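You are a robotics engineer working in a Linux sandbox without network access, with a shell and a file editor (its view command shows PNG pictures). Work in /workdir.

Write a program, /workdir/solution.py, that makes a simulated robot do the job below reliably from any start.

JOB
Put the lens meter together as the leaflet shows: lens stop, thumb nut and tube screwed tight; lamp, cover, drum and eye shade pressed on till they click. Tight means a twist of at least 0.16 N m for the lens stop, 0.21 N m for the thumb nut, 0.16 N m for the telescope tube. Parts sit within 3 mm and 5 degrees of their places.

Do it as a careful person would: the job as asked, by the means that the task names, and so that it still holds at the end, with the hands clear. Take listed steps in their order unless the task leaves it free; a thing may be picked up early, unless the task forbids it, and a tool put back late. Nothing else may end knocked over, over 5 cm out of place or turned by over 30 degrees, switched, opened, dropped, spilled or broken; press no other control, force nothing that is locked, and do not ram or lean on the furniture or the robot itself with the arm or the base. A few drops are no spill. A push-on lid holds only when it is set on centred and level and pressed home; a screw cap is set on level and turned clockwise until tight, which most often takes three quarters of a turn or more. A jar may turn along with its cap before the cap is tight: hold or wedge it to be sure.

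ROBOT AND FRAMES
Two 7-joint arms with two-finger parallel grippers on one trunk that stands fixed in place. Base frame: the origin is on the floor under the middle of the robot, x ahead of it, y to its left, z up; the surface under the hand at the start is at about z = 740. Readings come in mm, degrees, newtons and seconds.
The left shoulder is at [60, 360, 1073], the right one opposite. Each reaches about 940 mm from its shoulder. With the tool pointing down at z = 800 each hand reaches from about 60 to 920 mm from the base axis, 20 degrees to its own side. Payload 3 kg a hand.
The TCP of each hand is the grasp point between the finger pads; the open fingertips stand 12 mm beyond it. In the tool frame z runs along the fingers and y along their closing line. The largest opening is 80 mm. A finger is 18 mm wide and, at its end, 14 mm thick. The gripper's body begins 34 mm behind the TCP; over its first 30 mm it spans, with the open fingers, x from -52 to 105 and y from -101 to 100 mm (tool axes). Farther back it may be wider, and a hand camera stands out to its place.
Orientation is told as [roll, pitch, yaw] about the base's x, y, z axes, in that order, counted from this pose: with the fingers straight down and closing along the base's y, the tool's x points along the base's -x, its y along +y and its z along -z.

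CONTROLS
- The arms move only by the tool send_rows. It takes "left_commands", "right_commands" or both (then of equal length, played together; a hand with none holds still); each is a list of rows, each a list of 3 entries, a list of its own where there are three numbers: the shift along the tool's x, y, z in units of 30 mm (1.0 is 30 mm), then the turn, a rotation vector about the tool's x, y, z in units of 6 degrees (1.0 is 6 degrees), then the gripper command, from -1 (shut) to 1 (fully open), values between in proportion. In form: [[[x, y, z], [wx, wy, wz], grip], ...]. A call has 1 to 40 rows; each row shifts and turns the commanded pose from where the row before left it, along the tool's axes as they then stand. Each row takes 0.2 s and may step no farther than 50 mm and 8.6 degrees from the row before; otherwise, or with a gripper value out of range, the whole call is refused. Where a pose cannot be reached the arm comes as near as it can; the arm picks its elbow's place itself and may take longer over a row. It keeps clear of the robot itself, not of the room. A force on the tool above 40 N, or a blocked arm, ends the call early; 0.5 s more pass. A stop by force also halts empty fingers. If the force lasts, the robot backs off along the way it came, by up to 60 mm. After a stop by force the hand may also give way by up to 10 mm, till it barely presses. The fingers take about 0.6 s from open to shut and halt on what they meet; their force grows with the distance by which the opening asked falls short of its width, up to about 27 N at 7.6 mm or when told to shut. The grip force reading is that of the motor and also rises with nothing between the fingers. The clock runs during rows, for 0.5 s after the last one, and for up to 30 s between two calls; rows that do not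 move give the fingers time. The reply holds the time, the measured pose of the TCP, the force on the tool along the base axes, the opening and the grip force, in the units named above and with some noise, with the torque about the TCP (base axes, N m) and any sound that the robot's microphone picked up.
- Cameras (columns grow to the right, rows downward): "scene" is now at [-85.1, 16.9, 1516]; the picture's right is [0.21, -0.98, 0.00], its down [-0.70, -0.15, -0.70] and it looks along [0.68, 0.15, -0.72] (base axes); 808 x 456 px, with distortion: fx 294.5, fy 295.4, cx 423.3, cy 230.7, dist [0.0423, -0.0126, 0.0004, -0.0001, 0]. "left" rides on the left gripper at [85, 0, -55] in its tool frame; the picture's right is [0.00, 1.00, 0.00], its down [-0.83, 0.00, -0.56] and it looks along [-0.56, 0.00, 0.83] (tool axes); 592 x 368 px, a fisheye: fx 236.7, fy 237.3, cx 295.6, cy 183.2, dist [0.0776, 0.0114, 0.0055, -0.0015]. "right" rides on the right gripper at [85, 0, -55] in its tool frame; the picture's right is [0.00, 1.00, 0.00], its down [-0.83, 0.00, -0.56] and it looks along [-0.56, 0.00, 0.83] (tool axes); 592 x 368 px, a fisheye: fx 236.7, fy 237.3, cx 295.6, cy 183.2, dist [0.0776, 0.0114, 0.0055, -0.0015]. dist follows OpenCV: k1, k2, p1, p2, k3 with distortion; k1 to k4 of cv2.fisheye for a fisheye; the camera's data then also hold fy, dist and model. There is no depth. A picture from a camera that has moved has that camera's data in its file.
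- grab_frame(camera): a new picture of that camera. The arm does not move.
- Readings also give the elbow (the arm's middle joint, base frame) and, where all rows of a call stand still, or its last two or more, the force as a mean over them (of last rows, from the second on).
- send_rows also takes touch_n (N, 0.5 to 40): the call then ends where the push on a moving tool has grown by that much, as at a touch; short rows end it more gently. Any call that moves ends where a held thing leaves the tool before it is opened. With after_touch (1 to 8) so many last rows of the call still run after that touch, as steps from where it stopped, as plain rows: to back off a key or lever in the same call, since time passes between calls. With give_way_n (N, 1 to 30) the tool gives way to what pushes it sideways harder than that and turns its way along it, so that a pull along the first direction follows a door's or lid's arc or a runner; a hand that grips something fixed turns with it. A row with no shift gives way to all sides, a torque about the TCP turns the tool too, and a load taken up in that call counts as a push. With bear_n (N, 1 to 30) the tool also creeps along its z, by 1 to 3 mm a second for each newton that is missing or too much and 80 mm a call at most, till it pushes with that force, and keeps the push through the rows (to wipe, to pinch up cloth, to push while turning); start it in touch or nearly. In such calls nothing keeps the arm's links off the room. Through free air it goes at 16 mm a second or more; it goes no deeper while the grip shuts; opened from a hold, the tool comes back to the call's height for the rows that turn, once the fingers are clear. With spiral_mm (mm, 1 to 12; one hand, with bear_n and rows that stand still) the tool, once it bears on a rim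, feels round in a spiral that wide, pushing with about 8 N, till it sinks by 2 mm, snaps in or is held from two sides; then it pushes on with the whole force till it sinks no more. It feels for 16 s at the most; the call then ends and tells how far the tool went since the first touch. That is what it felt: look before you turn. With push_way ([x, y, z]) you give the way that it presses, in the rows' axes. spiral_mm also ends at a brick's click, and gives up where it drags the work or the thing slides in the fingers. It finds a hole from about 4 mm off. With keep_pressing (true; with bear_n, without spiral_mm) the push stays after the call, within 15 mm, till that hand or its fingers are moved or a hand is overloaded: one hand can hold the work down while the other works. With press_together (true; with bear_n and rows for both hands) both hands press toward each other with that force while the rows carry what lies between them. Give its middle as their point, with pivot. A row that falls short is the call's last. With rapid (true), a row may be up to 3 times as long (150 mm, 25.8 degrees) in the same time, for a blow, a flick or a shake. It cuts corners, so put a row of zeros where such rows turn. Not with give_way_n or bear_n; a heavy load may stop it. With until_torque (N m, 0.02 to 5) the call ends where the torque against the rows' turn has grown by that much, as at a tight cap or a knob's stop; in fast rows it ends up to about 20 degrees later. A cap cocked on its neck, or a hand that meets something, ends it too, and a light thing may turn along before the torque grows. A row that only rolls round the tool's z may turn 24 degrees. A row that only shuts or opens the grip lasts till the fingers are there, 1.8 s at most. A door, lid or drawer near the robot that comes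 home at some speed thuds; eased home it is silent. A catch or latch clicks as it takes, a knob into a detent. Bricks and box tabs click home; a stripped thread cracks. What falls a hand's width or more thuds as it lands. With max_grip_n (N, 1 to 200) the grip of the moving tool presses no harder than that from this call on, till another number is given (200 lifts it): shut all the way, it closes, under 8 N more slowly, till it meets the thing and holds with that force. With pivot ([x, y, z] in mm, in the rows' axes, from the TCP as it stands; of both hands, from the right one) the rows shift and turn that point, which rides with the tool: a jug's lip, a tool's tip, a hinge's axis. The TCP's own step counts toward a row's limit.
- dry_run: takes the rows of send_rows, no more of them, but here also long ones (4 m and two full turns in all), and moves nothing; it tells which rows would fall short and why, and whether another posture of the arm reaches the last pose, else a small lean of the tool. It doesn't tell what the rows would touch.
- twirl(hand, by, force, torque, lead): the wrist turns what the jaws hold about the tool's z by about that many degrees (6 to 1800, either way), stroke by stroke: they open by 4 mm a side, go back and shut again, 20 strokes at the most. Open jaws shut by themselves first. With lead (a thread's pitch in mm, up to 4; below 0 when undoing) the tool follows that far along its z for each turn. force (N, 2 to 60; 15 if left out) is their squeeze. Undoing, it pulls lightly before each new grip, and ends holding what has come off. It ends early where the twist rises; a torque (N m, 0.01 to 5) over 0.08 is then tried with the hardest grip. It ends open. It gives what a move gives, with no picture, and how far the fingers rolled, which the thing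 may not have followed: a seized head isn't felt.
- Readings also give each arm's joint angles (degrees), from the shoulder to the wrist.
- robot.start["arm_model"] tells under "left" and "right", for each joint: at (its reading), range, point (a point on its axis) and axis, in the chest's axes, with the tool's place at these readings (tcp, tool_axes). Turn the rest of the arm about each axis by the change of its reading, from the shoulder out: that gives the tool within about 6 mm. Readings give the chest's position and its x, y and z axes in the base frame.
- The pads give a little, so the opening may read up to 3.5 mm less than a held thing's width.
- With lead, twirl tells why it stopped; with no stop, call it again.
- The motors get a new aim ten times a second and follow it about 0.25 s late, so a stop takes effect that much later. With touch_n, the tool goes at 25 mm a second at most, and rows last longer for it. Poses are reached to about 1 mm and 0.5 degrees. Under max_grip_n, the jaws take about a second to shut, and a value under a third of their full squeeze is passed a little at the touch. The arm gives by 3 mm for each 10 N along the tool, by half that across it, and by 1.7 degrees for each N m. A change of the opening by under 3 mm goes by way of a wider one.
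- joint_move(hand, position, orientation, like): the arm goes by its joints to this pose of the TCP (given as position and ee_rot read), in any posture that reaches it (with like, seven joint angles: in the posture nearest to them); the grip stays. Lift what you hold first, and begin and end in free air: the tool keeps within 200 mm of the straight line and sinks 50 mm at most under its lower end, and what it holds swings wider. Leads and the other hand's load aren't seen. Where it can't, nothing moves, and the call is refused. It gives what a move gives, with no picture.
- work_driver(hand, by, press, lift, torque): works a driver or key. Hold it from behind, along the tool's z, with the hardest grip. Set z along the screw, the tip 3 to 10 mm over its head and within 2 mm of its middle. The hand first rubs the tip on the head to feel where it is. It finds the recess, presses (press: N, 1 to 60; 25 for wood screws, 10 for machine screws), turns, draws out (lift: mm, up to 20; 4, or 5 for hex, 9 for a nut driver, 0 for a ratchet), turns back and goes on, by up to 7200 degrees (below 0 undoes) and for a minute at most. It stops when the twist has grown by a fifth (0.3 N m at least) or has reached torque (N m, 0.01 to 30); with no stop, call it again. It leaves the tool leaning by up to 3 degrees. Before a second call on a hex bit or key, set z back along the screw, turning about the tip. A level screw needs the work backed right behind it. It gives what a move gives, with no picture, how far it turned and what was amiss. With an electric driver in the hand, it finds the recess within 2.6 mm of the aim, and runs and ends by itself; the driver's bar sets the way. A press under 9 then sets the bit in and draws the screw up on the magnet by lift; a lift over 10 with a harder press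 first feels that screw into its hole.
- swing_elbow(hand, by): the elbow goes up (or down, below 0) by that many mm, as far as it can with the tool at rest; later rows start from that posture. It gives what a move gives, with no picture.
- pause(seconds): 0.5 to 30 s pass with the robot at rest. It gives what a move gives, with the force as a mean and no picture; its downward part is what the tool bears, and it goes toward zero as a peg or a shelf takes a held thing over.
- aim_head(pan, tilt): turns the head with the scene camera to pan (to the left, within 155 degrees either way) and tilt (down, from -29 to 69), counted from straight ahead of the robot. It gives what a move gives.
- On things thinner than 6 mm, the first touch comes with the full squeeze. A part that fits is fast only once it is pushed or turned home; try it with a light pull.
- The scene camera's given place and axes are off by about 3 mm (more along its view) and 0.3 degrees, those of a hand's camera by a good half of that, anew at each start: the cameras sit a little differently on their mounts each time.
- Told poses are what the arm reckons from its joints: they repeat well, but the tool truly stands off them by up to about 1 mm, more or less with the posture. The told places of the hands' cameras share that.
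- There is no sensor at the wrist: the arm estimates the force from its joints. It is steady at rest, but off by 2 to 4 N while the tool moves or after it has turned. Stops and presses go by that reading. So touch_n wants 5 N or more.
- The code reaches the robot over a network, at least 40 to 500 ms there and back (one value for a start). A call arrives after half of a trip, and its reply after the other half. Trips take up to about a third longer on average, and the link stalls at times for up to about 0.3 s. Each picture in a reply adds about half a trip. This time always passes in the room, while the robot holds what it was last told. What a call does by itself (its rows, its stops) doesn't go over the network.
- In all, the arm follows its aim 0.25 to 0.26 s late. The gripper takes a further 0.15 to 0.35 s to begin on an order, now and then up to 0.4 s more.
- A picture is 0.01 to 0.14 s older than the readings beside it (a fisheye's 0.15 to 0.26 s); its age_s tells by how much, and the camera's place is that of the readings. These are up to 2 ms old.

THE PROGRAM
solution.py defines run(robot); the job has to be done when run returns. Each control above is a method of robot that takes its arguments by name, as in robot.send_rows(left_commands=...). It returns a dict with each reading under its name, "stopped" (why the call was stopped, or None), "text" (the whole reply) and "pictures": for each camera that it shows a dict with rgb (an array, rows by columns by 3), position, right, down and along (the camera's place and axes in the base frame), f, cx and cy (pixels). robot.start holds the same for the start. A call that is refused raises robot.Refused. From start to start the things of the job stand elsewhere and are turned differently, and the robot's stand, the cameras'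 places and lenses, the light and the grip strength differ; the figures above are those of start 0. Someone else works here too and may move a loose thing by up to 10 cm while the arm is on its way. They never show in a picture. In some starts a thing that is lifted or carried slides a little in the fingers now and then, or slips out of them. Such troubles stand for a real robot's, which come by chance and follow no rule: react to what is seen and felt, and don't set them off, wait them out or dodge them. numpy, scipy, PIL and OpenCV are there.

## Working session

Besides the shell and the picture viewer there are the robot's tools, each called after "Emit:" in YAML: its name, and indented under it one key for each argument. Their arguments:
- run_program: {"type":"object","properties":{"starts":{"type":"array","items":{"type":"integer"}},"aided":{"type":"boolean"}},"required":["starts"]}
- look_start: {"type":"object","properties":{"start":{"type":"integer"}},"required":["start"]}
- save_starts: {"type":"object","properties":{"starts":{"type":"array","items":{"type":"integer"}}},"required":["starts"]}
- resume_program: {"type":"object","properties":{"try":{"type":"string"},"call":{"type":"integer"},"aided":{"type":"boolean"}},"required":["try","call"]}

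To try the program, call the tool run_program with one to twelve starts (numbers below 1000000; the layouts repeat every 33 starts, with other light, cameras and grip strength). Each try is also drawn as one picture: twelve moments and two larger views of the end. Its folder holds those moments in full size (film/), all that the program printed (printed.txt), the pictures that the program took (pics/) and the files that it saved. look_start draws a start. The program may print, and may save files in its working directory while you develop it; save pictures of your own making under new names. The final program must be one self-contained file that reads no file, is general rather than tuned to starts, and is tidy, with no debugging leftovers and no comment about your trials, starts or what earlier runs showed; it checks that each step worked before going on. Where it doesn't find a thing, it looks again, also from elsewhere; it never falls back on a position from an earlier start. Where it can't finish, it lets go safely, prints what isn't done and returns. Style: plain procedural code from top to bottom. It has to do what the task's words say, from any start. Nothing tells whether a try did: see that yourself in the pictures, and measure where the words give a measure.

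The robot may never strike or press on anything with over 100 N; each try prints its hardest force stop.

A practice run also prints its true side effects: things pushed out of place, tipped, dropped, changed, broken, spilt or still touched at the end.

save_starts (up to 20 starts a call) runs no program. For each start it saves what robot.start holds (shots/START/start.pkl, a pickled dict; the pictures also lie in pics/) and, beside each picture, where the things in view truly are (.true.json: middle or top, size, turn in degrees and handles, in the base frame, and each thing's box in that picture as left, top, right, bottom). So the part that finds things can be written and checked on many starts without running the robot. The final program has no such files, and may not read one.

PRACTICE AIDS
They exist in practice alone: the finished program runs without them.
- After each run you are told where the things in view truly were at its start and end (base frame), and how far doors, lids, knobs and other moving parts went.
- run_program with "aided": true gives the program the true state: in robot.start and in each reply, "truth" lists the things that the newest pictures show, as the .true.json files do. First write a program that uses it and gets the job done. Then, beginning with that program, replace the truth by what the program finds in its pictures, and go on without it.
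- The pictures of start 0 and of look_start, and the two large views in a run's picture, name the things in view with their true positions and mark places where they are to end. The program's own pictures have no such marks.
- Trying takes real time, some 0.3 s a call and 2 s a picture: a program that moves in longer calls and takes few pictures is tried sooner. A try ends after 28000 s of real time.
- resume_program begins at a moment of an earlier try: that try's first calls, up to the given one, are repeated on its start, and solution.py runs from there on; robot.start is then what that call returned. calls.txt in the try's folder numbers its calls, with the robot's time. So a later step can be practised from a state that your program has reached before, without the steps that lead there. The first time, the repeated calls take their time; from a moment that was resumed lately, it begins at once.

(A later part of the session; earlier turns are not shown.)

Emit:
run_program:
  starts: [2,3,9,11,12,14,17,19,21,22,28,31]
  aided: true

```text
start 2: the program ran to its end; ended at 1118 s after 640 calls; force stops 0; side effects: none; picture: runs/019_start2/film.png
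truly, at the start (base frame, mm): meter base middle [684.0, 52.0, 823.0], turned -84.0 degrees; battery middle [499.0, 422.0, 764.0], turned 35.0 degrees; battery middle [511.0, 55.0, 764.0], turned -148.0 degrees; axis wheel middle [788.0, 217.0, 746.0], turned 126.0 degrees; marker pad middle [836.0, 331.0, 747.0], turned -120.0 degrees; lens table middle [625.0, 202.0, 749.0], turned 26.0 degrees; marker arm middle [502.0, -311.0, 750.0], turned 89.0 degrees; marker pin middle [686.0, 262.0, 753.0], turned 175.0 degrees; marker pin middle [478.0, 124.0, 753.0], turned -109.0 degrees; marker pin middle [482.0, -80.0, 753.0], turned -152.0 degrees; telescope bridge middle [685.0, -141.0, 753.0], turned -80.0 degrees; eyepiece middle [545.0, -54.0, 756.0], turned 79.0 degrees; battery cover middle [761.0, 305.0, 751.0], turned 41.0 degrees; target lamp middle [651.0, 330.0, 752.0], turned 6.0 degrees; lens stop middle [602.0, 342.0, 762.0], turned -152.0 degrees; power drum middle [538.0, 120.0, 750.0], turned 110.0 degrees
truly, at the end (base frame, mm): meter base middle [684.0, 52.0, 823.0], turned -84.0 degrees; axis wheel middle [676.0, 52.0, 786.0], turned 165.0 degrees; marker pad middle [649.0, -10.0, 787.0], turned -84.0 degrees; lens table middle [714.0, 55.0, 837.0], turned 97.0 degrees; marker arm middle [663.0, -9.0, 821.0], turned -84.0 degrees; marker pin middle [630.0, -12.0, 823.0], turned -178.0 degrees; marker pin middle [668.0, -8.0, 824.0], turned -153.0 degrees; marker pin middle [649.0, -10.0, 824.0], turned -176.0 degrees; telescope bridge middle [717.0, 56.0, 878.0], turned -84.0 degrees; eyepiece middle [678.0, 51.0, 913.0], turned 75.0 degrees; battery cover middle [611.0, 87.0, 792.0], turned 96.0 degrees; lens stop middle [677.0, 51.0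, 815.0], turned -173.0 degrees; power drum middle [667.0, 105.0, 790.0], turned 87.0 degrees; thumb nut middle [755.0, 60.0, 898.0], turned -167.0 degrees; telescope tube middle [677.0, 51.0, 889.0], turned -51.0 degrees; eye shade middle [678.0, 51.0, 931.0], turned -141.0 degrees
Setback: the arm is not where it was.
All done.

start 3: the program ran to its end; ended at 2087 s after 928 calls; force stops 0; side effects: none; picture: runs/019_start3/film.png
truly, at the start (base frame, mm): meter base middle [689.0, -16.0, 823.0], turned -94.0 degrees; battery middle [486.0, 46.0, 764.0], turned 105.0 degrees; battery middle [533.0, 65.0, 764.0], turned 179.0 degrees; axis wheel middle [649.0, 139.0, 746.0], turned -107.0 degrees; marker pad middle [831.0, 300.0, 747.0], turned -113.0 degrees; lens table middle [695.0, 243.0, 749.0], turned -53.0 degrees; marker arm middle [539.0, -155.0, 750.0], turned -48.0 degrees; marker pin middle [599.0, -180.0, 753.0], turned 83.0 degrees; marker pin middle [714.0, 165.0, 753.0], turned 116.0 degrees; marker pin middle [565.0, -93.0, 753.0], turned -102.0 degrees; telescope bridge middle [557.0, -277.0, 753.0], turned 163.0 degrees; eyepiece middle [710.0, -178.0, 756.0], turned -58.0 degrees; battery cover middle [584.0, 153.0, 751.0], turned -86.0 degrees; target lamp middle [798.0, 104.0, 752.0], turned 85.0 degrees; lens stop middle [611.0, 276.0, 762.0], turned 20.0 degrees; power drum middle [743.0, 114.0, 750.0], turned 9.0 degrees
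truly, at the end (base frame, mm): meter base middle [689.0, -16.0, 823.0], turned -94.0 degrees; axis wheel middle [681.0, -16.0, 786.0], turned -82.0 degrees; marker pad middle [643.0, -70.0, 787.0], turned 86.0 degrees; lens table middle [719.0, -18.0, 837.0], turned 86.0 degrees; marker arm middle [657.0, -72.0, 821.0], turned -94.0 degrees; marker pin middle [662.0, -72.0, 824.0], turned 141.0 degrees; marker pin middle [643.0, -71.0, 824.0], turned 121.0 degrees; marker pin middle [624.0, -69.0, 823.0], turned -39.0 degrees; telescope bridge middle [723.0, -18.0, 878.0], turned -94.0 degrees; eyepiece middle [682.0, -15.0, 913.0], turned -95.0 degrees; battery cover middle [623.0, 32.0, 792.0], turned -94.0 degrees; lens stop middle [682.0, -15.0, 815.0], turned -4.0 degrees; power drum middle [682.0, 39.0, 790.0], turned 45.0 degrees; thumb nut middle [760.0, -21.0, 898.0], turned -16.0 degrees; telescope tube middle [682.0, -15.0, 889.0], turned 128.0 degrees; eye shade middle [682.0, -15.0, 931.0], turned -6.0 degrees
Setback: the battery did not go home.
Setback: the tube slipped.
Setback: no hand can take the tube to its place.
Setback: no hand can take the tube to its place.
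Setback: the tube slipped.
All done.

start 9: the program ran to its end; ended at 2007 s after 1017 calls; force stops 0; side effects: none; picture: runs/019_start9/film.png
truly, at the start (base frame, mm): meter base middle [788.0, -18.0, 823.0], turned -87.0 degrees; battery middle [931.0, 258.0, 764.0], turned -127.0 degrees; battery middle [662.0, 278.0, 764.0], turned -35.0 degrees; axis wheel middle [779.0, 246.0, 746.0], turned 82.0 degrees; marker pad middle [816.0, 126.0, 747.0], turned -84.0 degrees; lens table middle [629.0, 338.0, 749.0], turned 2.0 degrees; marker arm middle [592.0, 29.0, 750.0], turned 151.0 degrees; marker pin middle [786.0, 86.0, 753.0], turned -30.0 degrees; marker pin middle [705.0, 87.0, 753.0], turned 123.0 degrees; marker pin middle [689.0, 191.0, 753.0], turned 100.0 degrees; telescope bridge middle [710.0, -225.0, 753.0], turned 95.0 degrees; eyepiece middle [598.0, -306.0, 756.0], turned 167.0 degrees; battery cover middle [634.0, -109.0, 751.0], turned 162.0 degrees; target lamp middle [648.0, 53.0, 752.0], turned 79.0 degrees; lens stop middle [738.0, 164.0, 762.0], turned 127.0 degrees; power drum middle [885.0, 117.0, 750.0], turned -100.0 degrees
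truly, at the end (base frame, mm): meter base middle [788.0, -18.0, 823.0], turned -89.0 degrees; axis wheel middle [782.0, -18.0, 786.0], turned 162.0 degrees; marker pad middle [748.0, -76.0, 787.0], turned -88.0 degrees; lens table middle [818.0, -17.0, 837.0], turned -89.0 degrees; marker arm middle [762.0, -76.0, 821.0], turned -89.0 degrees; marker pin middle [729.0, -77.0, 823.0], turned 72.0 degrees; marker pin middle [766.0, -76.0, 824.0], turned 34.0 degrees; marker pin middle [748.0, -77.0, 824.0], turned 111.0 degrees; telescope bridge middle [821.0, -16.0, 878.0], turned -89.0 degrees; eyepiece middle [781.0, -17.0, 913.0], turned 180.0 degrees; battery cover middle [718.0, 24.0, 792.0], turned -89.0 degrees; lens stop middle [781.0, -18.0, 815.0], turned 129.0 degrees; power drum middle [776.0, 36.0, 790.0], turned -109.0 degrees; thumb nut middle [859.0, -16.0, 898.0], turned -65.0 degrees; telescope tube middle [781.0, -17.0, 889.0], turned 92.0 degrees; eye shade middle [827.0, -19.0, 893.0], turned 18.0 degrees
Setback: the shade is not on its seat.
Setback: no shade is in sight.
Setback: no shade is in sight.
Setback: no shade is in sight.
Setback: no shade is in sight.
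Setback: no shade is in sight.
Setback: no shade is in sight.
Stopped: the shade could not be fitted.
Not done: the shade is not fitted.

start 11: the program ran to its end; ended at 1361 s after 552 calls; force stops 2, the hardest at 40 N; side effects: none; picture: runs/019_start11/film.png
truly, at the start (base frame, mm): meter base middle [511.0, 233.0, 823.0], turned -89.0 degrees; battery middle [533.0, 347.0, 764.0], turned -175.0 degrees; battery middle [504.0, 431.0, 764.0], turned 54.0 degrees; axis wheel middle [353.0, 213.0, 746.0], turned 180.0 degrees; marker pad middle [601.0, 497.0, 747.0], turned -115.0 degrees; lens table middle [709.0, 458.0, 749.0], turned 120.0 degrees; marker arm middle [495.0, 94.0, 750.0], turned -94.0 degrees; marker pin middle [317.0, 328.0, 753.0], turned -34.0 degrees; marker pin middle [542.0, 411.0, 753.0], turned -8.0 degrees; telescope bridge middle [487.0, 21.0, 753.0], turned 81.0 degrees; eyepiece middle [366.0, -5.0, 756.0], turned 37.0 degrees; battery cover middle [444.0, 501.0, 751.0], turned 95.0 degrees; target lamp middle [385.0, 140.0, 752.0], turned 105.0 degrees; lens stop middle [454.0, 393.0, 762.0], turned -154.0 degrees; power drum middle [608.0, 110.0, 750.0], turned 169.0 degrees; thumb nut middle [408.0, -143.0, 747.0], turned -15.0 degrees
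truly, at the end (base frame, mm): meter base middle [511.0, 233.0, 823.0], turned -89.0 degrees; axis wheel middle [505.0, 232.0, 786.0], turned 131.0 degrees; marker pad middle [470.0, 173.0, 787.0], turned -89.0 degrees; lens table middle [541.0, 233.0, 837.0], turned 91.0 degrees; marker arm middle [484.0, 174.0, 821.0], turned -89.0 degrees; marker pin middle [489.0, 174.0, 824.0], turned -64.0 degrees; marker pin middle [767.0, 315.0, 753.0], turned -7.0 degrees; marker pin middle [470.0, 173.0, 824.0], turned -37.0 degrees; telescope bridge middle [487.0, 21.0, 753.0], turned 81.0 degrees; eyepiece middle [366.0, -5.0, 756.0], turned 37.0 degrees; battery cover middle [441.0, 274.0, 792.0], turned 91.0 degrees; lens stop middle [504.0, 232.0, 815.0], turned -43.0 degrees; power drum middle [499.0, 286.0, 790.0], turned -61.0 degrees; thumb nut middle [408.0, -143.0, 747.0], turned -15.0 degrees; telescope tube middle [581.0, -96.0, 762.0], turned 148.0 degrees; eye shade middle [465.0, -105.0, 747.0], turned -170.0 degrees
Setback: no hand can take the pin to its place.
Setback: no hand can take the pin to its place.
Setback: no hand can take the pin to its place.
Setback: no hand can take the pin to its place.
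Setback: no hand can take the pin to its place.
Setback: no hand can take the pin to its place.
Setback: no hand can take the pin to its place.
Stopped: the pin could not be fitted.
Not done: the pin is not fitted; the bridge is not fitted; the nut is not fitted; the tube is not fitted; the eyepiece is not fitted; the shade is not fitted.

start 12: the program ran to its end; ended at 1115 s after 557 calls; force stops 0; side effects: none; picture: runs/019_start12/film.png
truly, at the start (base frame, mm): meter base middle [684.0, 32.0, 823.0], turned -96.0 degrees; battery middle [543.0, 159.0, 764.0], turned -159.0 degrees; battery middle [678.0, 352.0, 764.0], turned 30.0 degrees; axis wheel middle [611.0, 271.0, 746.0], turned -79.0 degrees; marker pad middle [690.0, 272.0, 747.0], turned -114.0 degrees; lens table middle [828.0, 356.0, 749.0], turned 180.0 degrees; marker arm middle [520.0, 20.0, 750.0], turned 17.0 degrees; marker pin middle [788.0, 214.0, 753.0], turned 154.0 degrees; marker pin middle [469.0, 262.0, 753.0], turned -61.0 degrees; marker pin middle [469.0, 50.0, 753.0], turned -109.0 degrees; telescope bridge middle [553.0, -133.0, 753.0], turned 89.0 degrees; eyepiece middle [658.0, -282.0, 756.0], turned -105.0 degrees; battery cover middle [746.0, 168.0, 751.0], turned -78.0 degrees; target lamp middle [865.0, 228.0, 752.0], turned 40.0 degrees; lens stop middle [628.0, 387.0, 762.0], turned 176.0 degrees; power drum middle [622.0, 154.0, 750.0], turned -17.0 degrees
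truly, at the end (base frame, mm): meter base middle [684.0, 32.0, 823.0], turned -96.0 degrees; axis wheel middle [678.0, 32.0, 786.0], turned 45.0 degrees; marker pad middle [636.0, -21.0, 787.0], turned -96.0 degrees; lens table middle [714.0, 28.0, 837.0], turned 84.0 degrees; marker arm middle [650.0, -23.0, 821.0], turned -96.0 degrees; marker pin middle [618.0, -19.0, 823.0], turned 149.0 degrees; marker pin middle [636.0, -21.0, 824.0], turned -67.0 degrees; marker pin middle [655.0, -23.0, 824.0], turned -165.0 degrees; telescope bridge middle [717.0, 29.0, 878.0], turned -96.0 degrees; eyepiece middle [658.0, -282.0, 756.0], turned -105.0 degrees; battery cover middle [620.0, 82.0, 792.0], turned -96.0 degrees; lens stop middle [677.0, 33.0, 815.0], turned 150.0 degrees; power drum middle [679.0, 87.0, 790.0], turned -3.0 degrees; thumb nut middle [510.0, -317.0, 747.0], turned 173.0 degrees; telescope tube middle [741.0, -168.0, 762.0], turned -2.0 degrees; eye shade middle [652.0, -93.0, 747.0], turned 77.0 degrees
Setback: the cover is not where it was.
Setback: no hand can take the nut to its place.
Setback: no hand can take the nut to its place.
Setback: no hand can take the nut to its place.
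Setback: no hand can take the nut to its place.
Setback: no hand can take the nut to its place.
Setback: no hand can take the nut to its place.
Setback: no hand can take the nut to its place.
Stopped: the nut could not be fitted.
Not done: the nut is not fitted; the tube is not fitted; the eyepiece is not fitted; the shade is not fitted.

start 14: the program ran to its end; ended at 1708 s after 868 calls; force stops 1, the hardest at 40 N; side effects: none; picture: runs/019_start14/film.png
truly, at the start (base frame, mm): meter base middle [630.0, -166.0, 823.0], turned -89.0 degrees; battery middle [498.0, -76.0, 764.0], turned 8.0 degrees; battery middle [713.0, 60.0, 764.0], turned -113.0 degrees; axis wheel middle [810.0, -45.0, 746.0], turned 166.0 degrees; marker pad middle [721.0, 198.0, 747.0], turned 78.0 degrees; lens table middle [631.0, 146.0, 749.0], turned 168.0 degrees; marker arm middle [465.0, -284.0, 750.0], turned 48.0 degrees; marker pin middle [672.0, 104.0, 753.0], turned -143.0 degrees; marker pin middle [633.0, 10.0, 753.0], turned -147.0 degrees; marker pin middle [509.0, 56.0, 753.0], turned 41.0 degrees; telescope bridge middle [547.0, -378.0, 753.0], turned -94.0 degrees; eyepiece middle [576.0, -473.0, 756.0], turned -88.0 degrees; battery cover middle [452.0, -207.0, 751.0], turned -171.0 degrees; target lamp middle [832.0, 70.0, 752.0], turned 10.0 degrees; lens stop middle [577.0, 46.0, 762.0], turned 135.0 degrees; power drum middle [453.0, -144.0, 750.0], turned -59.0 degrees
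truly, at the end (base frame, mm): meter base middle [630.0, -166.0, 823.0], turned -89.0 degrees; axis wheel middle [622.0, -166.0, 786.0], turned 173.0 degrees; marker pad middle [588.0, -225.0, 787.0], turned 91.0 degrees; lens table middle [660.0, -166.0, 837.0], turned 91.0 degrees; marker arm middle [602.0, -224.0, 821.0], turned -89.0 degrees; marker pin middle [608.0, -224.0, 824.0], turned -175.0 degrees; marker pin middle [569.0, -225.0, 823.0], turned -177.0 degrees; marker pin middle [589.0, -224.0, 824.0], turned 39.0 degrees; telescope bridge middle [663.0, -166.0, 878.0], turned -90.0 degrees; eyepiece middle [623.0, -167.0, 913.0], turned -58.0 degrees; battery cover middle [560.0, -124.0, 792.0], turned -89.0 degrees; lens stop middle [623.0, -166.0, 815.0], turned 136.0 degrees; power drum middle [618.0, -112.0, 790.0], turned -78.0 degrees; thumb nut middle [701.0, -165.0, 898.0], turned -162.0 degrees; telescope tube middle [623.0, -166.0, 889.0], turned 107.0 degrees; eye shade middle [623.0, -167.0, 931.0], turned -128.0 degrees
truly, parts that move: yellow left temple turns from 0 (shut) to 89 (open) degrees: 0 at the start, 0 to 0 on the way, 0 at the end; yellow right temple turns from 0 (shut) to 89 (open) degrees: 0 at the start, 0 to 0 on the way, 0 at the end
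Setback: the lamp is not where it was.
Setback: the right hand did not get where it was sent.
Setback: the wheel is not where it was.
Setback: the wheel slid in the fingers.
All done.

start 17: the program ran to its end; ended at 1049 s after 619 calls; force stops 0; side effects: none; picture: runs/019_start17/film.png
truly, at the start (base frame, mm): meter base middle [650.0, 8.0, 823.0], turned -93.0 degrees; battery middle [558.0, -109.0, 764.0], turned -109.0 degrees; battery middle [570.0, 203.0, 764.0], turned -40.0 degrees; axis wheel middle [784.0, 178.0, 746.0], turned -141.0 degrees; marker pad middle [719.0, 333.0, 747.0], turned -133.0 degrees; lens table middle [707.0, 275.0, 749.0], turned 0.0 degrees; marker arm middle [682.0, -164.0, 750.0], turned 163.0 degrees; marker pin middle [502.0, 21.0, 753.0], turned -103.0 degrees; marker pin middle [476.0, -14.0, 753.0], turned -78.0 degrees; marker pin middle [618.0, 238.0, 753.0], turned 36.0 degrees; telescope bridge middle [550.0, -232.0, 753.0], turned -98.0 degrees; eyepiece middle [748.0, -130.0, 756.0], turned -148.0 degrees; battery cover middle [495.0, -102.0, 751.0], turned -15.0 degrees; target lamp middle [472.0, 92.0, 752.0], turned 14.0 degrees; lens stop middle [585.0, 321.0, 762.0], turned 24.0 degrees; power drum middle [674.0, 212.0, 750.0], turned 160.0 degrees
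truly, at the end (base frame, mm): meter base middle [650.0, 8.0, 823.0], turned -93.0 degrees; axis wheel middle [643.0, 8.0, 786.0], turned 176.0 degrees; marker pad middle [605.0, -49.0, 787.0], turned 87.0 degrees; lens table middle [680.0, 6.0, 837.0], turned -93.0 degrees; marker arm middle [619.0, -49.0, 821.0], turned -93.0 degrees; marker pin middle [605.0, -49.0, 824.0], turned -126.0 degrees; marker pin middle [624.0, -50.0, 824.0], turned -114.0 degrees; marker pin middle [586.0, -47.0, 823.0], turned 42.0 degrees; telescope bridge middle [684.0, 6.0, 878.0], turned -93.0 degrees; eyepiece middle [643.0, 7.0, 913.0], turned -90.0 degrees; battery cover middle [583.0, 54.0, 792.0], turned 87.0 degrees; lens stop middle [643.0, 8.0, 815.0], turned -8.0 degrees; power drum middle [642.0, 62.0, 790.0], turned 108.0 degrees; thumb nut middle [721.0, 4.0, 898.0], turned 1.0 degrees; telescope tube middle [643.0, 8.0, 889.0], turned -138.0 degrees; eye shade middle [643.0, 7.0, 931.0], turned -45.0 degrees
Setback: the nut slipped.
All done.

start 19: the program ran to its end; ended at 1314 s after 731 calls; force stops 0; side effects: none; picture: runs/019_start19/film.png
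truly, at the start (base frame, mm): meter base middle [664.0, -10.0, 823.0], turned -90.0 degrees; battery middle [536.0, 51.0, 764.0], turned 67.0 degrees; battery middle [793.0, 49.0, 764.0], turned 72.0 degrees; axis wheel middle [608.0, 209.0, 746.0], turned -99.0 degrees; marker pad middle [823.0, 250.0, 747.0], turned 54.0 degrees; lens table middle [786.0, 128.0, 749.0], turned 170.0 degrees; marker arm middle [497.0, -104.0, 750.0], turned -167.0 degrees; marker pin middle [589.0, 271.0, 753.0], turned 77.0 degrees; marker pin middle [507.0, 322.0, 753.0], turned 56.0 degrees; marker pin middle [577.0, 311.0, 753.0], turned 112.0 degrees; telescope bridge middle [563.0, -243.0, 753.0], turned 62.0 degrees; eyepiece middle [693.0, -207.0, 756.0], turned 61.0 degrees; battery cover middle [731.0, 251.0, 751.0], turned -125.0 degrees; target lamp middle [562.0, 104.0, 752.0], turned 68.0 degrees; lens stop middle [508.0, -7.0, 762.0], turned 162.0 degrees; power drum middle [655.0, 302.0, 750.0], turned 155.0 degrees
truly, at the end (base frame, mm): meter base middle [664.0, -10.0, 823.0], turned -90.0 degrees; axis wheel middle [658.0, -10.0, 786.0], turned -99.0 degrees; marker pad middle [623.0, -67.0, 787.0], turned 90.0 degrees; lens table middle [695.0, -10.0, 837.0], turned -90.0 degrees; marker arm middle [636.0, -68.0, 821.0], turned -90.0 degrees; marker pin middle [641.0, -68.0, 824.0], turned 145.0 degrees; marker pin middle [603.0, -68.0, 823.0], turned 55.0 degrees; marker pin middle [622.0, -68.0, 824.0], turned 147.0 degrees; telescope bridge middle [698.0, -10.0, 878.0], turned -90.0 degrees; eyepiece middle [657.0, -10.0, 913.0], turned 80.0 degrees; battery cover middle [596.0, 33.0, 792.0], turned -90.0 degrees; lens stop middle [657.0, -10.0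, 815.0], turned 158.0 degrees; power drum middle [654.0, 44.0, 790.0], turned 106.0 degrees; thumb nut middle [735.0, -10.0, 898.0], turned -111.0 degrees; telescope tube middle [657.0, -10.0, 889.0], turned 21.0 degrees; eye shade middle [657.0, -10.0, 931.0], turned 70.0 degrees
All done.

start 21: the program ran to its end; ended at 629 s after 195 calls; force stops 0; side effects: none; picture: runs/019_start21/film.png
truly, at the start (base frame, mm): meter base middle [640.0, -147.0, 823.0], turned -90.0 degrees; battery middle [861.0, -71.0, 764.0], turned 64.0 degrees; battery middle [430.0, 139.0, 764.0], turned -117.0 degrees; axis wheel middle [578.0, 28.0, 746.0], turned -158.0 degrees; marker pad middle [713.0, -20.0, 747.0], turned 32.0 degrees; lens table middle [834.0, 80.0, 749.0], turned 69.0 degrees; marker arm middle [637.0, -423.0, 750.0], turned 173.0 degrees; marker pin middle [510.0, -60.0, 753.0], turned 65.0 degrees; marker pin middle [527.0, 176.0, 753.0], turned 90.0 degrees; marker pin middle [671.0, -338.0, 753.0], turned 51.0 degrees; telescope bridge middle [501.0, -370.0, 753.0], turned -89.0 degrees; eyepiece middle [546.0, -272.0, 756.0], turned 150.0 degrees; battery cover middle [459.0, -122.0, 751.0], turned -17.0 degrees; target lamp middle [555.0, 98.0, 752.0], turned 53.0 degrees; lens stop middle [636.0, 155.0, 762.0], turned -95.0 degrees; power drum middle [800.0, -62.0, 750.0], turned 108.0 degrees
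truly, at the end (base frame, mm): meter base middle [640.0, -147.0, 823.0], turned -90.0 degrees; battery middle [861.0, -71.0, 764.0], turned 64.0 degrees; battery middle [570.0, -93.0, 772.0], turned -157.0 degrees; axis wheel middle [578.0, 28.0, 746.0], turned -158.0 degrees; marker pad middle [713.0, -20.0, 747.0], turned 32.0 degrees; lens table middle [834.0, 80.0, 749.0], turned 69.0 degrees; marker arm middle [637.0, -423.0, 750.0], turned 173.0 degrees; marker pin middle [510.0, -60.0, 753.0], turned 65.0 degrees; marker pin middle [527.0, 176.0, 753.0], turned 90.0 degrees; marker pin middle [671.0, -338.0, 753.0], turned 51.0 degrees; telescope bridge middle [501.0, -370.0, 753.0], turned -89.0 degrees; eyepiece middle [546.0, -272.0, 756.0], turned 150.0 degrees; battery cover middle [459.0, -122.0, 751.0], turned -17.0 degrees; target lamp middle [633.0, -147.0, 805.0], turned 12.0 degrees; lens stop middle [636.0, 155.0, 762.0], turned -95.0 degrees; power drum middle [800.0, -62.0, 750.0], turned 108.0 degrees
Setback: no hand can take the battery to its place.
Setback: no hand can take the battery to its place.
Setback: no hand can take the battery to its place.
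Setback: no hand can take the battery to its place.
Setback: no hand can take the battery to its place.
Setback: no hand can take the battery to its place.
Setback: no hand can take the battery to its place.
Stopped: the battery could not be fitted.
Not done: the battery is not fitted; the wheel is not fitted; the cover is not fitted; the drum is not fitted; the stop is not fitted; the table is not fitted; the pad is not fitted; the arm is not fitted; the pin is not fitted; the pin is not fitted; the pin is not fitted; the bridge is not fitted; the nut is not fitted; the tube is not fitted; the eyepiece is not fitted; the shade is not fitted.

start 22: the program ran to its end; ended at 1383 s after 728 calls; force stops 0; side effects: none; picture: runs/019_start22/film.png
truly, at the start (base frame, mm): meter base middle [527.0, -356.0, 823.0], turned 96.0 degrees; battery middle [540.0, -96.0, 764.0], turned -84.0 degrees; battery middle [644.0, -232.0, 764.0], turned -153.0 degrees; axis wheel middle [517.0, -486.0, 746.0], turned -88.0 degrees; marker pad middle [756.0, -26.0, 747.0], turned -18.0 degrees; lens table middle [691.0, -114.0, 749.0], turned 146.0 degrees; marker arm middle [689.0, -346.0, 750.0], turned -177.0 degrees; marker pin middle [582.0, -103.0, 753.0], turned 85.0 degrees; marker pin middle [636.0, -177.0, 753.0], turned -113.0 degrees; marker pin middle [469.0, -29.0, 753.0], turned -47.0 degrees; telescope bridge middle [585.0, -574.0, 753.0], turned -95.0 degrees; eyepiece middle [683.0, -693.0, 756.0], turned 45.0 degrees; battery cover middle [452.0, -564.0, 751.0], turned 121.0 degrees; target lamp middle [571.0, -238.0, 752.0], turned -58.0 degrees; lens stop middle [528.0, -46.0, 762.0], turned 20.0 degrees; power drum middle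 [754.0, -246.0, 750.0], turned 155.0 degrees
truly, at the end (base frame, mm): meter base middle [526.0, -356.0, 823.0], turned 95.0 degrees; axis wheel middle [533.0, -355.0, 786.0], turned -22.0 degrees; marker pad middle [562.0, -295.0, 787.0], turned 95.0 degrees; lens table middle [496.0, -360.0, 837.0], turned 95.0 degrees; marker arm middle [549.0, -296.0, 821.0], turned 95.0 degrees; marker pin middle [563.0, -295.0, 824.0], turned 52.0 degrees; marker pin middle [544.0, -296.0, 824.0], turned -137.0 degrees; marker pin middle [581.0, -293.0, 823.0], turned -139.0 degrees; telescope bridge middle [493.0, -358.0, 878.0], turned 96.0 degrees; eyepiece middle [533.0, -355.0, 913.0], turned 81.0 degrees; battery cover middle [599.0, -392.0, 792.0], turned -85.0 degrees; lens stop middle [533.0, -355.0, 815.0], turned 36.0 degrees; power drum middle [542.0, -409.0, 790.0], turned 35.0 degrees; thumb nut middle [456.0, -363.0, 898.0], turned -86.0 degrees; telescope tube middle [533.0, -354.0, 889.0], turned 145.0 degrees; eye shade middle [533.0, -355.0, 931.0], turned -39.0 degrees
Setback: the drum slipped.
Setback: the arm slid in the fingers.
Setback: the bridge slipped.
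All done.

start 28: the program ran to its end; ended at 1348 s after 696 calls; force stops 0; side effects: none; picture: runs/019_start28/film.png
truly, at the start (base frame, mm): meter base middle [628.0, -11.0, 823.0], turned -98.0 degrees; battery middle [505.0, 370.0, 764.0], turned 159.0 degrees; battery middle [469.0, 15.0, 764.0], turned -86.0 degrees; axis wheel middle [655.0, 166.0, 746.0], turned 149.0 degrees; marker pad middle [717.0, 284.0, 747.0], turned -104.0 degrees; lens table middle [714.0, 346.0, 749.0], turned 167.0 degrees; marker arm middle [489.0, -335.0, 750.0], turned 62.0 degrees; marker pin middle [609.0, 248.0, 753.0], turned -95.0 degrees; marker pin middle [651.0, 229.0, 753.0], turned 21.0 degrees; marker pin middle [540.0, 197.0, 753.0], turned 111.0 degrees; telescope bridge middle [625.0, -162.0, 753.0], turned -87.0 degrees; eyepiece middle [449.0, -177.0, 756.0], turned -11.0 degrees; battery cover middle [439.0, 64.0, 751.0], turned 11.0 degrees; target lamp middle [465.0, 374.0, 752.0], turned -18.0 degrees; lens stop middle [597.0, 352.0, 762.0], turned 176.0 degrees; power drum middle [799.0, 262.0, 750.0], turned 72.0 degrees
truly, at the end (base frame, mm): meter base middle [628.0, -10.0, 823.0], turned -98.0 degrees; axis wheel middle [621.0, -10.0, 786.0], turned -145.0 degrees; marker pad middle [578.0, -62.0, 787.0], turned -99.0 degrees; lens table middle [658.0, -15.0, 837.0], turned -98.0 degrees; marker arm middle [592.0, -64.0, 821.0], turned -98.0 degrees; marker pin middle [559.0, -59.0, 823.0], turned -87.0 degrees; marker pin middle [596.0, -65.0, 824.0], turned 71.0 degrees; marker pin middle [578.0, -62.0, 824.0], turned 71.0 degrees; telescope bridge middle [660.0, -15.0, 878.0], turned -98.0 degrees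; eyepiece middle [621.0, -9.0, 913.0], turned -6.0 degrees; battery cover middle [566.0, 42.0, 792.0], turned 81.0 degrees; lens stop middle [621.0, -9.0, 815.0], turned 138.0 degrees; power drum middle [625.0, 45.0, 790.0], turned 11.0 degrees; thumb nut middle [698.0, -21.0, 898.0], turned 6.0 degrees; telescope tube middle [620.0, -10.0, 889.0], turned -90.0 degrees; eye shade middle [621.0, -9.0, 931.0], turned -1.0 degrees
Setback: the wheel slipped.
Setback: the wheel is not where it was.
All done.

start 31: the program ran to its end; ended at 1827 s after 737 calls; force stops 0; side effects: none; picture: runs/019_start31/film.png
truly, at the start (base frame, mm): meter base middle [608.0, -67.0, 823.0], turned -92.0 degrees; battery middle [799.0, 24.0, 764.0], turned 5.0 degrees; battery middle [551.0, 107.0, 764.0], turned -31.0 degrees; axis wheel middle [496.0, 292.0, 746.0], turned -95.0 degrees; marker pad middle [798.0, 86.0, 747.0], turned -83.0 degrees; lens table middle [682.0, 188.0, 749.0], turned 14.0 degrees; marker arm middle [579.0, -391.0, 750.0], turned -85.0 degrees; marker pin middle [656.0, 233.0, 753.0], turned -18.0 degrees; marker pin middle [556.0, -219.0, 753.0], turned 142.0 degrees; marker pin middle [486.0, -237.0, 753.0], turned 25.0 degrees; telescope bridge middle [528.0, -300.0, 753.0], turned -90.0 degrees; eyepiece middle [447.0, -413.0, 756.0], turned -2.0 degrees; battery cover middle [451.0, -65.0, 751.0], turned -69.0 degrees; target lamp middle [480.0, 0.0, 752.0], turned -67.0 degrees; lens stop middle [620.0, 58.0, 762.0], turned -152.0 degrees; power drum middle [577.0, 204.0, 750.0], turned -49.0 degrees
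truly, at the end (base frame, mm): meter base middle [608.0, -67.0, 823.0], turned -92.0 degrees; axis wheel middle [601.0, -66.0, 786.0], turned 173.0 degrees; marker pad middle [563.0, -124.0, 787.0], turned 88.0 degrees; lens table middle [638.0, -69.0, 837.0], turned -92.0 degrees; marker arm middle [577.0, -124.0, 821.0], turned -92.0 degrees; marker pin middle [545.0, -123.0, 823.0], turned -31.0 degrees; marker pin middle [563.0, -124.0, 824.0], turned 98.0 degrees; marker pin middle [582.0, -124.0, 824.0], turned 38.0 degrees; telescope bridge middle [642.0, -68.0, 878.0], turned -92.0 degrees; eyepiece middle [447.0, -413.0, 756.0], turned -2.0 degrees; battery cover middle [541.0, -21.0, 792.0], turned -92.0 degrees; lens stop middle [601.0, -67.0, 815.0], turned -104.0 degrees; power drum middle [599.0, -13.0, 790.0], turned -72.0 degrees; thumb nut middle [679.0, -70.0, 898.0], turned 1.0 degrees; telescope tube middle [489.0, -509.0, 762.0], turned -133.0 degrees; eye shade middle [630.0, -330.0, 747.0], turned 98.0 degrees
Setback: the battery slipped.
Setback: the tube is not where it was.
Setback: no hand can take the tube to its place.
Setback: no hand can take the tube to its place.
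Setback: no hand can take the tube to its place.
Setback: no hand can take the tube to its place.
Setback: no hand can take the tube to its place.
Setback: no hand can take the tube to its place.
Stopped: the tube could not be fitted.
Not done: the tube is not fitted; the eyepiece is not fitted; the shade is not fitted.
```

```bash
cd /workdir; for s in 2 19; do echo == $s; grep -v "^found\|  above\|  near\|  width\|  base\|^    #" runs/019_start$s/log.txt | cut -c1-130 | head -120; done | head -150
```

```text
== 2
lamp #19 t=32.3 left pitch 8->8 yaw -20->6 w16 cost 1.9  
  in hand 0.72 0.57 [-0.22  0.1  -0.27] 0.0 wide 0.61 [-0.47  0.07 -0.3 ] 5.4 14.6
  down [0.25 0.01 1.35]
  seated 0.7 0.7 0.75 [0.7 0.  0. ]
battery #39 t=91.1 left pitch 0->-0 yaw -30->-24 w14 cost 0.0  
  in hand 0.75 0.66 [-0.18 -0.08 -0.19] 0.0 wide 0.77 [-1.3  -0.07  0.64] 1.3 13.0
  down [0.53 0.19 0.34]
  seated 0.68 0.68 0.43 [-0.7  0.7  0.5]
battery #57 t=117.1 left pitch 0->-0 yaw 10->-54 w14 cost 2.1  
  in hand 0.74 0.71 [-0.07 -0.02 -0.08] 0.0 wide 0.78 [-1.5  -0.05  1.04] 1.4 13.0
  down [ 0.65 -0.33  0.28]
  seated 0.62 0.62 0.43 [ 0.7 -0.7 -0.5]
wheel #75 t=144.4 left pitch 16->16 yaw -50->-14 w56 cost 3.7  
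  in hand 0.53 0.38 [ 0.27 -0.05  0.36] 0.0 wide 0.82 [-1.78 -0.14  1.7 ] 0.4 53.3
  down [-0.22 -0.06  7.23]
  spiral [-1.52  0.34 -7.97]
  seated 0.4 0.4 0.79 [-0.7  0.7 -1. ]
cover #95 t=177.4 left pitch 0->-0 yaw -49->6 w53 cost 0.5  
  in hand 0.56 0.75 [ 0.2  -0.26  0.3 ] -0.1 wide 0.94 [-1.5   0.01  1.48] -0.2 52.6
  down [-0.93 -0.39  0.55]
  seated 0.92 0.92 1.0 [ 0.7  0.  -1.5]
drum #113 t=202.8 left pitch 16->16 yaw -30->-54 w33 cost 2.9  
  in hand 0.72 0.66 [-0.02 -0.06 -0.02] 0.0 wide 0.9 [-0.86 -0.01  0.83] 0.8 32.6
  down [-0.17  1.21  1.46]
  seated 0.8 0.8 1.0 [ 0.7  0.  -0.5]
stop #131 t=226.5 left pitch 8->8 yaw 0->-24 w33 cost 1.0  
  in hand 0.42 0.65 [0.07 0.06 0.11] -0.0 wide 0.61 [-1.57 -0.1   1.11] 0.6 31.7
  down [-0.42 -0.04  0.26]
  strokes left 40 lean -8.0 cost 6.4
  tighten 0.28 2 0.44 0.0
  seated 0.72 0.72 1.0 [ 0.7  0.  -1. ]
table #224 t=377.8 left pitch 8->8 yaw -154->-84 w14 cost 7.7  
  in hand 0.89 0.72 [ 0.03 -0.18  0.06] 0.2 wide 0.94 [-2.4  -0.18  1.58] -0.2 13.7
  down [-0.16  0.69  0.75]
  seated 0.78 0.78 1.0 [ 0.  -0.7 -0.5]
pad #243 t=409.8 left pitch 8->8 yaw -30->7 w18 cost 3.0  
  in hand 0.61 0.49 [0.01 0.2  0.02] -0.1 wide 0.71 [-1.35  0.06  1.15] -0.7 17.3
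  down [-0.24 -0.13  0.43]
  seated 0.79 0.79 0.92 [ 0.7  0.  -2. ]
arm #261 t=435.5 left pitch 0->-0 yaw -91->80 w20 cost 6.6  VIA [692.22 370.22]
SETBACK 266 the arm is not where it was
     lead arm 0.68 [ 565. -285.  748.] 
     lead arm 0.68 [ 565. -285.  748.] 
     lead arm 0.62 [ 565. -284.  750.] up [-0.    0.12 -0.99]
     lead arm 0.61 [ 565. -283.  749.] up [1.   0.03 0.  ]
     lead arm 0.58 [ 565. -285.  749.] up [-1.    0.03 -0.  ]
  inspect [ 565.42 -285.07  747.55]
     maybe arm 0.75 [ 566. -286.  748.] 
     maybe arm 0.65 [ 565. -286.  750.] up [-0.    0.12 -0.99]
     maybe arm 0.65 [ 565. -286.  750.] up [-0.    0.12 -0.99]
     maybe arm 0.57 [ 566. -286.  749.] up [-1.    0.03  0.  ]
     maybe arm 0.56 [ 566. -285.  749.] up [1.   0.03 0.  ]
missing []
arm #293 t=509.9 right pitch -0->-0 yaw 91->-60 w20 cost 6.5  VIA [ 689.29 -227.02]
arm #308 t=547.3 right pitch -0->0 yaw 30->6 w16 cost 0.4  
  in hand 0.91 0.71 [-0.04 -0.04 -0.03] 0.4 wide 0.94 [-0.34 -0.03  0.21] 0.2 15.1
  down [-0.09 -0.17 -0.01]
  seated 0.71 0.71 0.94 [ 0.   0.  -0.5]
pin #326 t=574.4 right pitch 0->-0 yaw 50->6 w10 cost 0.2  
  in hand 0.42 0.38 [-0.02  0.05 -0.02] 0.0 wide 0.55 [-0.98  0.05  0.51] 4.5 8.6
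  down [ 0.52  0.64 -0.51]
  seated 0.55 0.55 0.64 [ 0.7  0.7 -2. ]
pin #344 t=599.1 right pitch 0->-0 yaw 30->6 w10 cost 0.2  
  in hand 0.49 0.4 [ 0.01 -0.02  0.02] -0.0 wide 0.67 [-1.37 -0.02  0.69] 6.2 8.6
  down [ 0.65  0.49 -1.09]
  seated 0.58 0.58 0.64 [ 0.7  0.  -2. ]
pin #362 t=623.9 left pitch 0->-0 yaw -10->-4 w10 cost 1.0  
  in hand 0.62 0.45 [0.08 0.18 0.1 ] 0.0 wide 0.55 [-0.71  0.2   1.25] -0.8 9.1
  down [-0.13 -0.59 -2.22]
  seated 0.55 0.55 0.64 [ 0.7 -0.7 -3. ]
bridge #382 t=659.1 right pitch 0->-0 yaw 10->6 w32 cost 2.6  
  in hand 0.61 0.51 [-0.13  0.04 -0.14] -0.7 wide 0.7 [-0.42  0.02  0.14] -1.1 31.7
  down [-0.46 -0.02  0.66]
  seated 0.51 0.51 0.79 [-0.7  0.  -0.5]
nut #402 t=698.1 right pitch 8->8 yaw -20->26 w29.5 cost 0.9  
  in hand 0.56 0.61 [0.03 0.09 0.05] 0.0 wide 0.76 [-3.22 -0.04  2.44] -1.7 29.3
  down [-0.11  0.05 -0.04]
  strokes left 85 lean 0.0 cost 4.1
  tighten 0.22 8 0.44 1.2
  tighten 0.35 10 0.46 1.0
  seated 0.64 0.64 0.97 [ 0.7  0.  -0.5]
tube #528 t=927.0 left pitch -0->-0 yaw -10->-24 w32 cost 0.2  
  in hand 0.49 0.7 [0.1  0.15 0.13] 0.0 wide 0.62 [-0.88  0.19  1.69] -0.7 32.4
  down [-0.27  0.29  0.35]
  spiral [-0.27  0.29  0.35]
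  strokes left 85 lean 0.0 cost 2.1
  tighten 0.38 4 0.46 0.5
  seated 0.73 0.73 0.78 [-0.7  0.   0.5]
eyepiece #597 t=1043.2 left pitch 0->-0 yaw -20->-24 w29.6 cost 0.1  
  in hand 0.67 0.69 [ 0.05 -0.06  0.07] 0.0 wide 0.71 [-0.63 -0.07  0.77] 1.2 28.6
  down [0.5  0.4  0.66]
  seated 0.76 0.76 0.92 [0.7 0.7 0. ]
shade #615 t=1068.8 left pitch 0->-0 yaw -50->-24 w38 cost 0.2  
  in hand 0.47 0.62 [-0.16 -0.01 -0.21] 0.0 wide 0.46 [-0.39 -0.01 -0.07] 0.1 34.8
  down [-0.53  0.09  0.69]
  seated 0.7 0.7 0.92 [ 0.7 -0.7  0. ]
RESULT [] 0
END real 1714 cpu 90 clock 1117.8 calls 640 pics 112
== 19
lamp #19 t=34.9 right pitch 8->8 yaw -30->-0 w16 cost 2.2  
  in hand 0.61 0.56 [0.06 0.19 0.08] 0.0 wide 0.68 [-0.79  0.18  0.63] 3.5 14.8
  down [-0.39  0.02  1.22]
  seated 0.67 0.67 0.75 [ 0.   0.  -0.5]
battery #37 t=91.1 right pitch -0->-0 yaw 40->10 w14 cost 0.1  
  in hand 0.77 0.7 [ 0.21 -0.27  0.24] -0.0 wide 0.79 [-1.35 -0.26  1.3 ] 0.9 12.9
  down [0.29 0.07 0.51]
  seated 0.68 0.68 0.44 [ 0.7  0.  -1. ]
battery #55 t=121.0 left pitch 32->32 yaw -90->-70 w14 cost 6.0  
  in hand 0.72 0.67 [-0.22  0.18 -0.2 ] 0.0 wide 0.66 [-2.36  0.15  0.22] 4.5 12.9
  down [0.14 0.32 0.07]
  seated 0.67 0.67 0.36 [ 0.   0.  -0.5]
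wheel #75 t=165.3 left pitch 16->16 yaw -20->-20 w56 cost 3.9  
  in hand 0.61 0.45 [ 0.13 -0.08  0.17] 0.0 wide 0.79 [-1.85  0.08  1.32] 0.5 53.8
  down [0.22 0.24 0.22]
  seated 0.55 0.55 0.8 [ 0.7 -0.7 -1. ]
cover #93 t=195.9 left pitch 0->-0 yaw -35->-0 w53 cost 0.3  
  in hand 0.56 0.75 [ 0.1  -0.    0.15] -0.2 wide 0.86 [-1.3   0.03  1.08] -0.5 52.6
  down [-0.49 -0.15  0.42]
  seated 0.92 0.92 1.0 [ 0.7  0.  -1.5]
drum #111 t=224.3 left pitch 16->16 yaw -10->-60 w33 cost 2.9  
  in hand 0.7 0.64 [-0.18  0.15 -0.22] 0.0 wide 0.83 [-1.31  0.06  0.88] 0.7 33.1
  down [ 0.45  0.99 11.69]
  spiral [0.15 1.49 1.59]
  seated 0.79 0.79 1.0 [0.7 0.7 0. ]
stop #131 t=255.9 left pitch 8->8 yaw -20->-30 w33 cost 1.1  
  in hand 0.36 0.63 [0.13 0.17 0.17] -0.0 wide 0.53 [-3.72 -0.16  2.84] 3.6 31.2
  down [-0.31  0.16  0.12]
  strokes left 40 lean -8.0 cost 6.4
  tighten 0.26 3 0.49 0.8
  seated 0.72 0.72 1.0 [ 0.7  0.7 -1.5]
table #225 t=425.7 left pitch -0->-0 yaw -10->-0 w14 cost 12.1  VIA [683.4  243.26]
table #240 t=451.8 left pitch 8->8 yaw 180->-90 w14 cost 6.0  
  in hand 0.87 0.75 [0.06 0.1  0.12] 0.5 wide 0.94 [-3.2   0.03  2.37] -0.8 13.7
  down [0.36 0.1  0.17]
  seated 0.78 0.78 1.0 [ 0.7 -0.7 -0.5]
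pad #258 t=486.5 left pitch 8->8 yaw -35->-0 w18 cost 2.9  
  in hand 0.47 0.48 [-0.1   0.07 -0.13] -0.2 wide 0.44 [ 1.59 -0.48 -1.47] 0.3 17.2
  down [ 0.16 -0.12  0.52]
  seated 0.77 0.77 0.92 [0.7 0.  0. ]
arm #276 t=515.5 left pitch 0->-0 yaw -78->-0 w20 cost 4.3  
  in hand 0.71 0.71 [-0.16  0.36 -0.11] 0.1 wide 0.79 [-0.33  0.38  0.55] 0.6 19.5
  down [0.5  0.4  0.21]
  seated 0.74 0.74 0.94 [ 0.7  0.  -0.5]
pin #294 t=547.9 left pitch 0->-0 yaw -30->-10 w10 cost 0.3  
  in hand 0.57 0.37 [0.01 0.1  0.01] -0.0 wide 0.61 [-0.25  0.09  1.47] -3.2 9.0
  down [ 0.36 -0.66  0.16]
  seated 0.55 0.55 0.64 [ 0.7 -0.7 -2.5]
pin #312 t=578.0 left pitch 0->-0 yaw -10->-10 w10 cost 0.7  
  in hand 0.54 0.4 [-0.14  0.04 -0.18] -0.0 wide 0.65 [-0.9   0.04  1.36] -2.4 9.0
```

```bash
cd /workdir && cat dev/t11.py dev/v.py; tail -n1 runs/019_*/log.txt | grep END
```

```text
from env import *
ims=[]
for a in sys.argv[1:]:
    s,kind=a.split(':'); world(int(s)); init_loose=list(NOW['loose'])
    for k,seat,e in STEPS:
        c=[p for p in NOW['loose'] if p['kind']==k]
        if k==kind and (len(c)==1 or plan(c[0],seat) is None): break
        if c: NOW['loose']=[q for q in NOW['loose'] if q is not c[0]]
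        NOW['fitted'].append((k,seat))
    h=relief()[0]; p=c[0]['pose']; i,j=cells(carry(p,middle(kind)))
    im=cv2.applyColorMap(np.uint8(np.clip((h-740)*2,0,255)),cv2.COLORMAP_JET)
    for q in carry(p,corners(kind)): im[cells(q)]=255
    fit0,l0=NOW['fitted'],NOW['loose']; NOW['fitted']=[]; NOW['loose']=init_loose; e=plan(c[0],seat)
    NOW['fitted']=fit0; NOW['loose']=[c[0]]; f=plan(c[0],seat)
    print(a,'in base frame',(inverse(NOW['base'])@p)[:2,3].round(),'mat',(inverse(NOW['mat'])@p)[:2,3].round(),'early',e and e['costs'],'alone',f and f['costs'])
    ims.append(lab(im[i-150:i+150,j-150:j+150][::-1,::-1],a))
cv2.imwrite('/workdir/tmp/a.png',grid(ims,4))
"""v.py RUN pattern [size cols] -> tmp/a.png of recorded overlays;  pattern '#12,13' = raw views"""
import sys,glob,pickle,re,cv2,numpy as np
from env import grid,lab,load
V,S=load(sys.argv[1])
size=int(sys.argv[3]) if len(sys.argv)>3 else 240; cols=int(sys.argv[4]) if len(sys.argv)>4 else 6
ims=[]
if sys.argv[2][0]=='#':
    for n in map(int,sys.argv[2][1:].split(',')):
        n=min(V,key=lambda k:abs(k-n)); ims.append(lab(cv2.resize(np.uint8(V[n]['rgb'])[::-1,::-1,::-1],None,fx=size/592,fy=size/592,interpolation=cv2.INTER_CUBIC),n))
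for n,tag,uv,last,items in S:
    if not re.search(sys.argv[2],f'{n} {tag}'): continue
    rgb=np.uint8(V[n]['rgb'])
    c,r=((last.min(0)+last.max(0))/2,np.ptp(last,axis=0).max()/2+25) if len(last) else (np.array([296,184]),184)
    z=size/2/r; M=np.array([[-z,0,size/2+z*c[0]],[0,-z,size/2+z*c[1]]])
    im=cv2.warpAffine(rgb[...,::-1],M,(size,size),flags=cv2.INTER_CUBIC)
    for u in uv@M[:,:2].T+M[:,2]: cv2.circle(im,tuple((u*16).astype(int)),7,(255,0,255),-1,cv2.LINE_AA,4)
    ims.append(lab(im,f'{n} {tag}'))
cv2.imwrite('/workdir/tmp/a.png',grid(ims,min(cols,len(ims))))
END real 1876 cpu 387 clock 1360.9 calls 552 pics 122
END real 1608 cpu 227 clock 1115.4 calls 557 pics 118
END real 2336 cpu 137 clock 1708.3 calls 868 pics 160
END real 1688 cpu 77 clock 1049.3 calls 619 pics 113
END real 2082 cpu 65 clock 1314.3 calls 731 pics 102
END real 1714 cpu 90 clock 1117.8 calls 640 pics 112
END real 1009 cpu 291 clock 628.4 calls 195 pics 50
END real 2191 cpu 228 clock 1382.6 calls 728 pics 136
END real 2017 cpu 96 clock 1348.1 calls 696 pics 120
END real 2682 cpu 261 clock 2087.2 calls 928 pics 181
END real 2334 cpu 291 clock 1826.9 calls 737 pics 150
END real 2551 cpu 143 clock 2007.3 calls 1017 pics 189
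```

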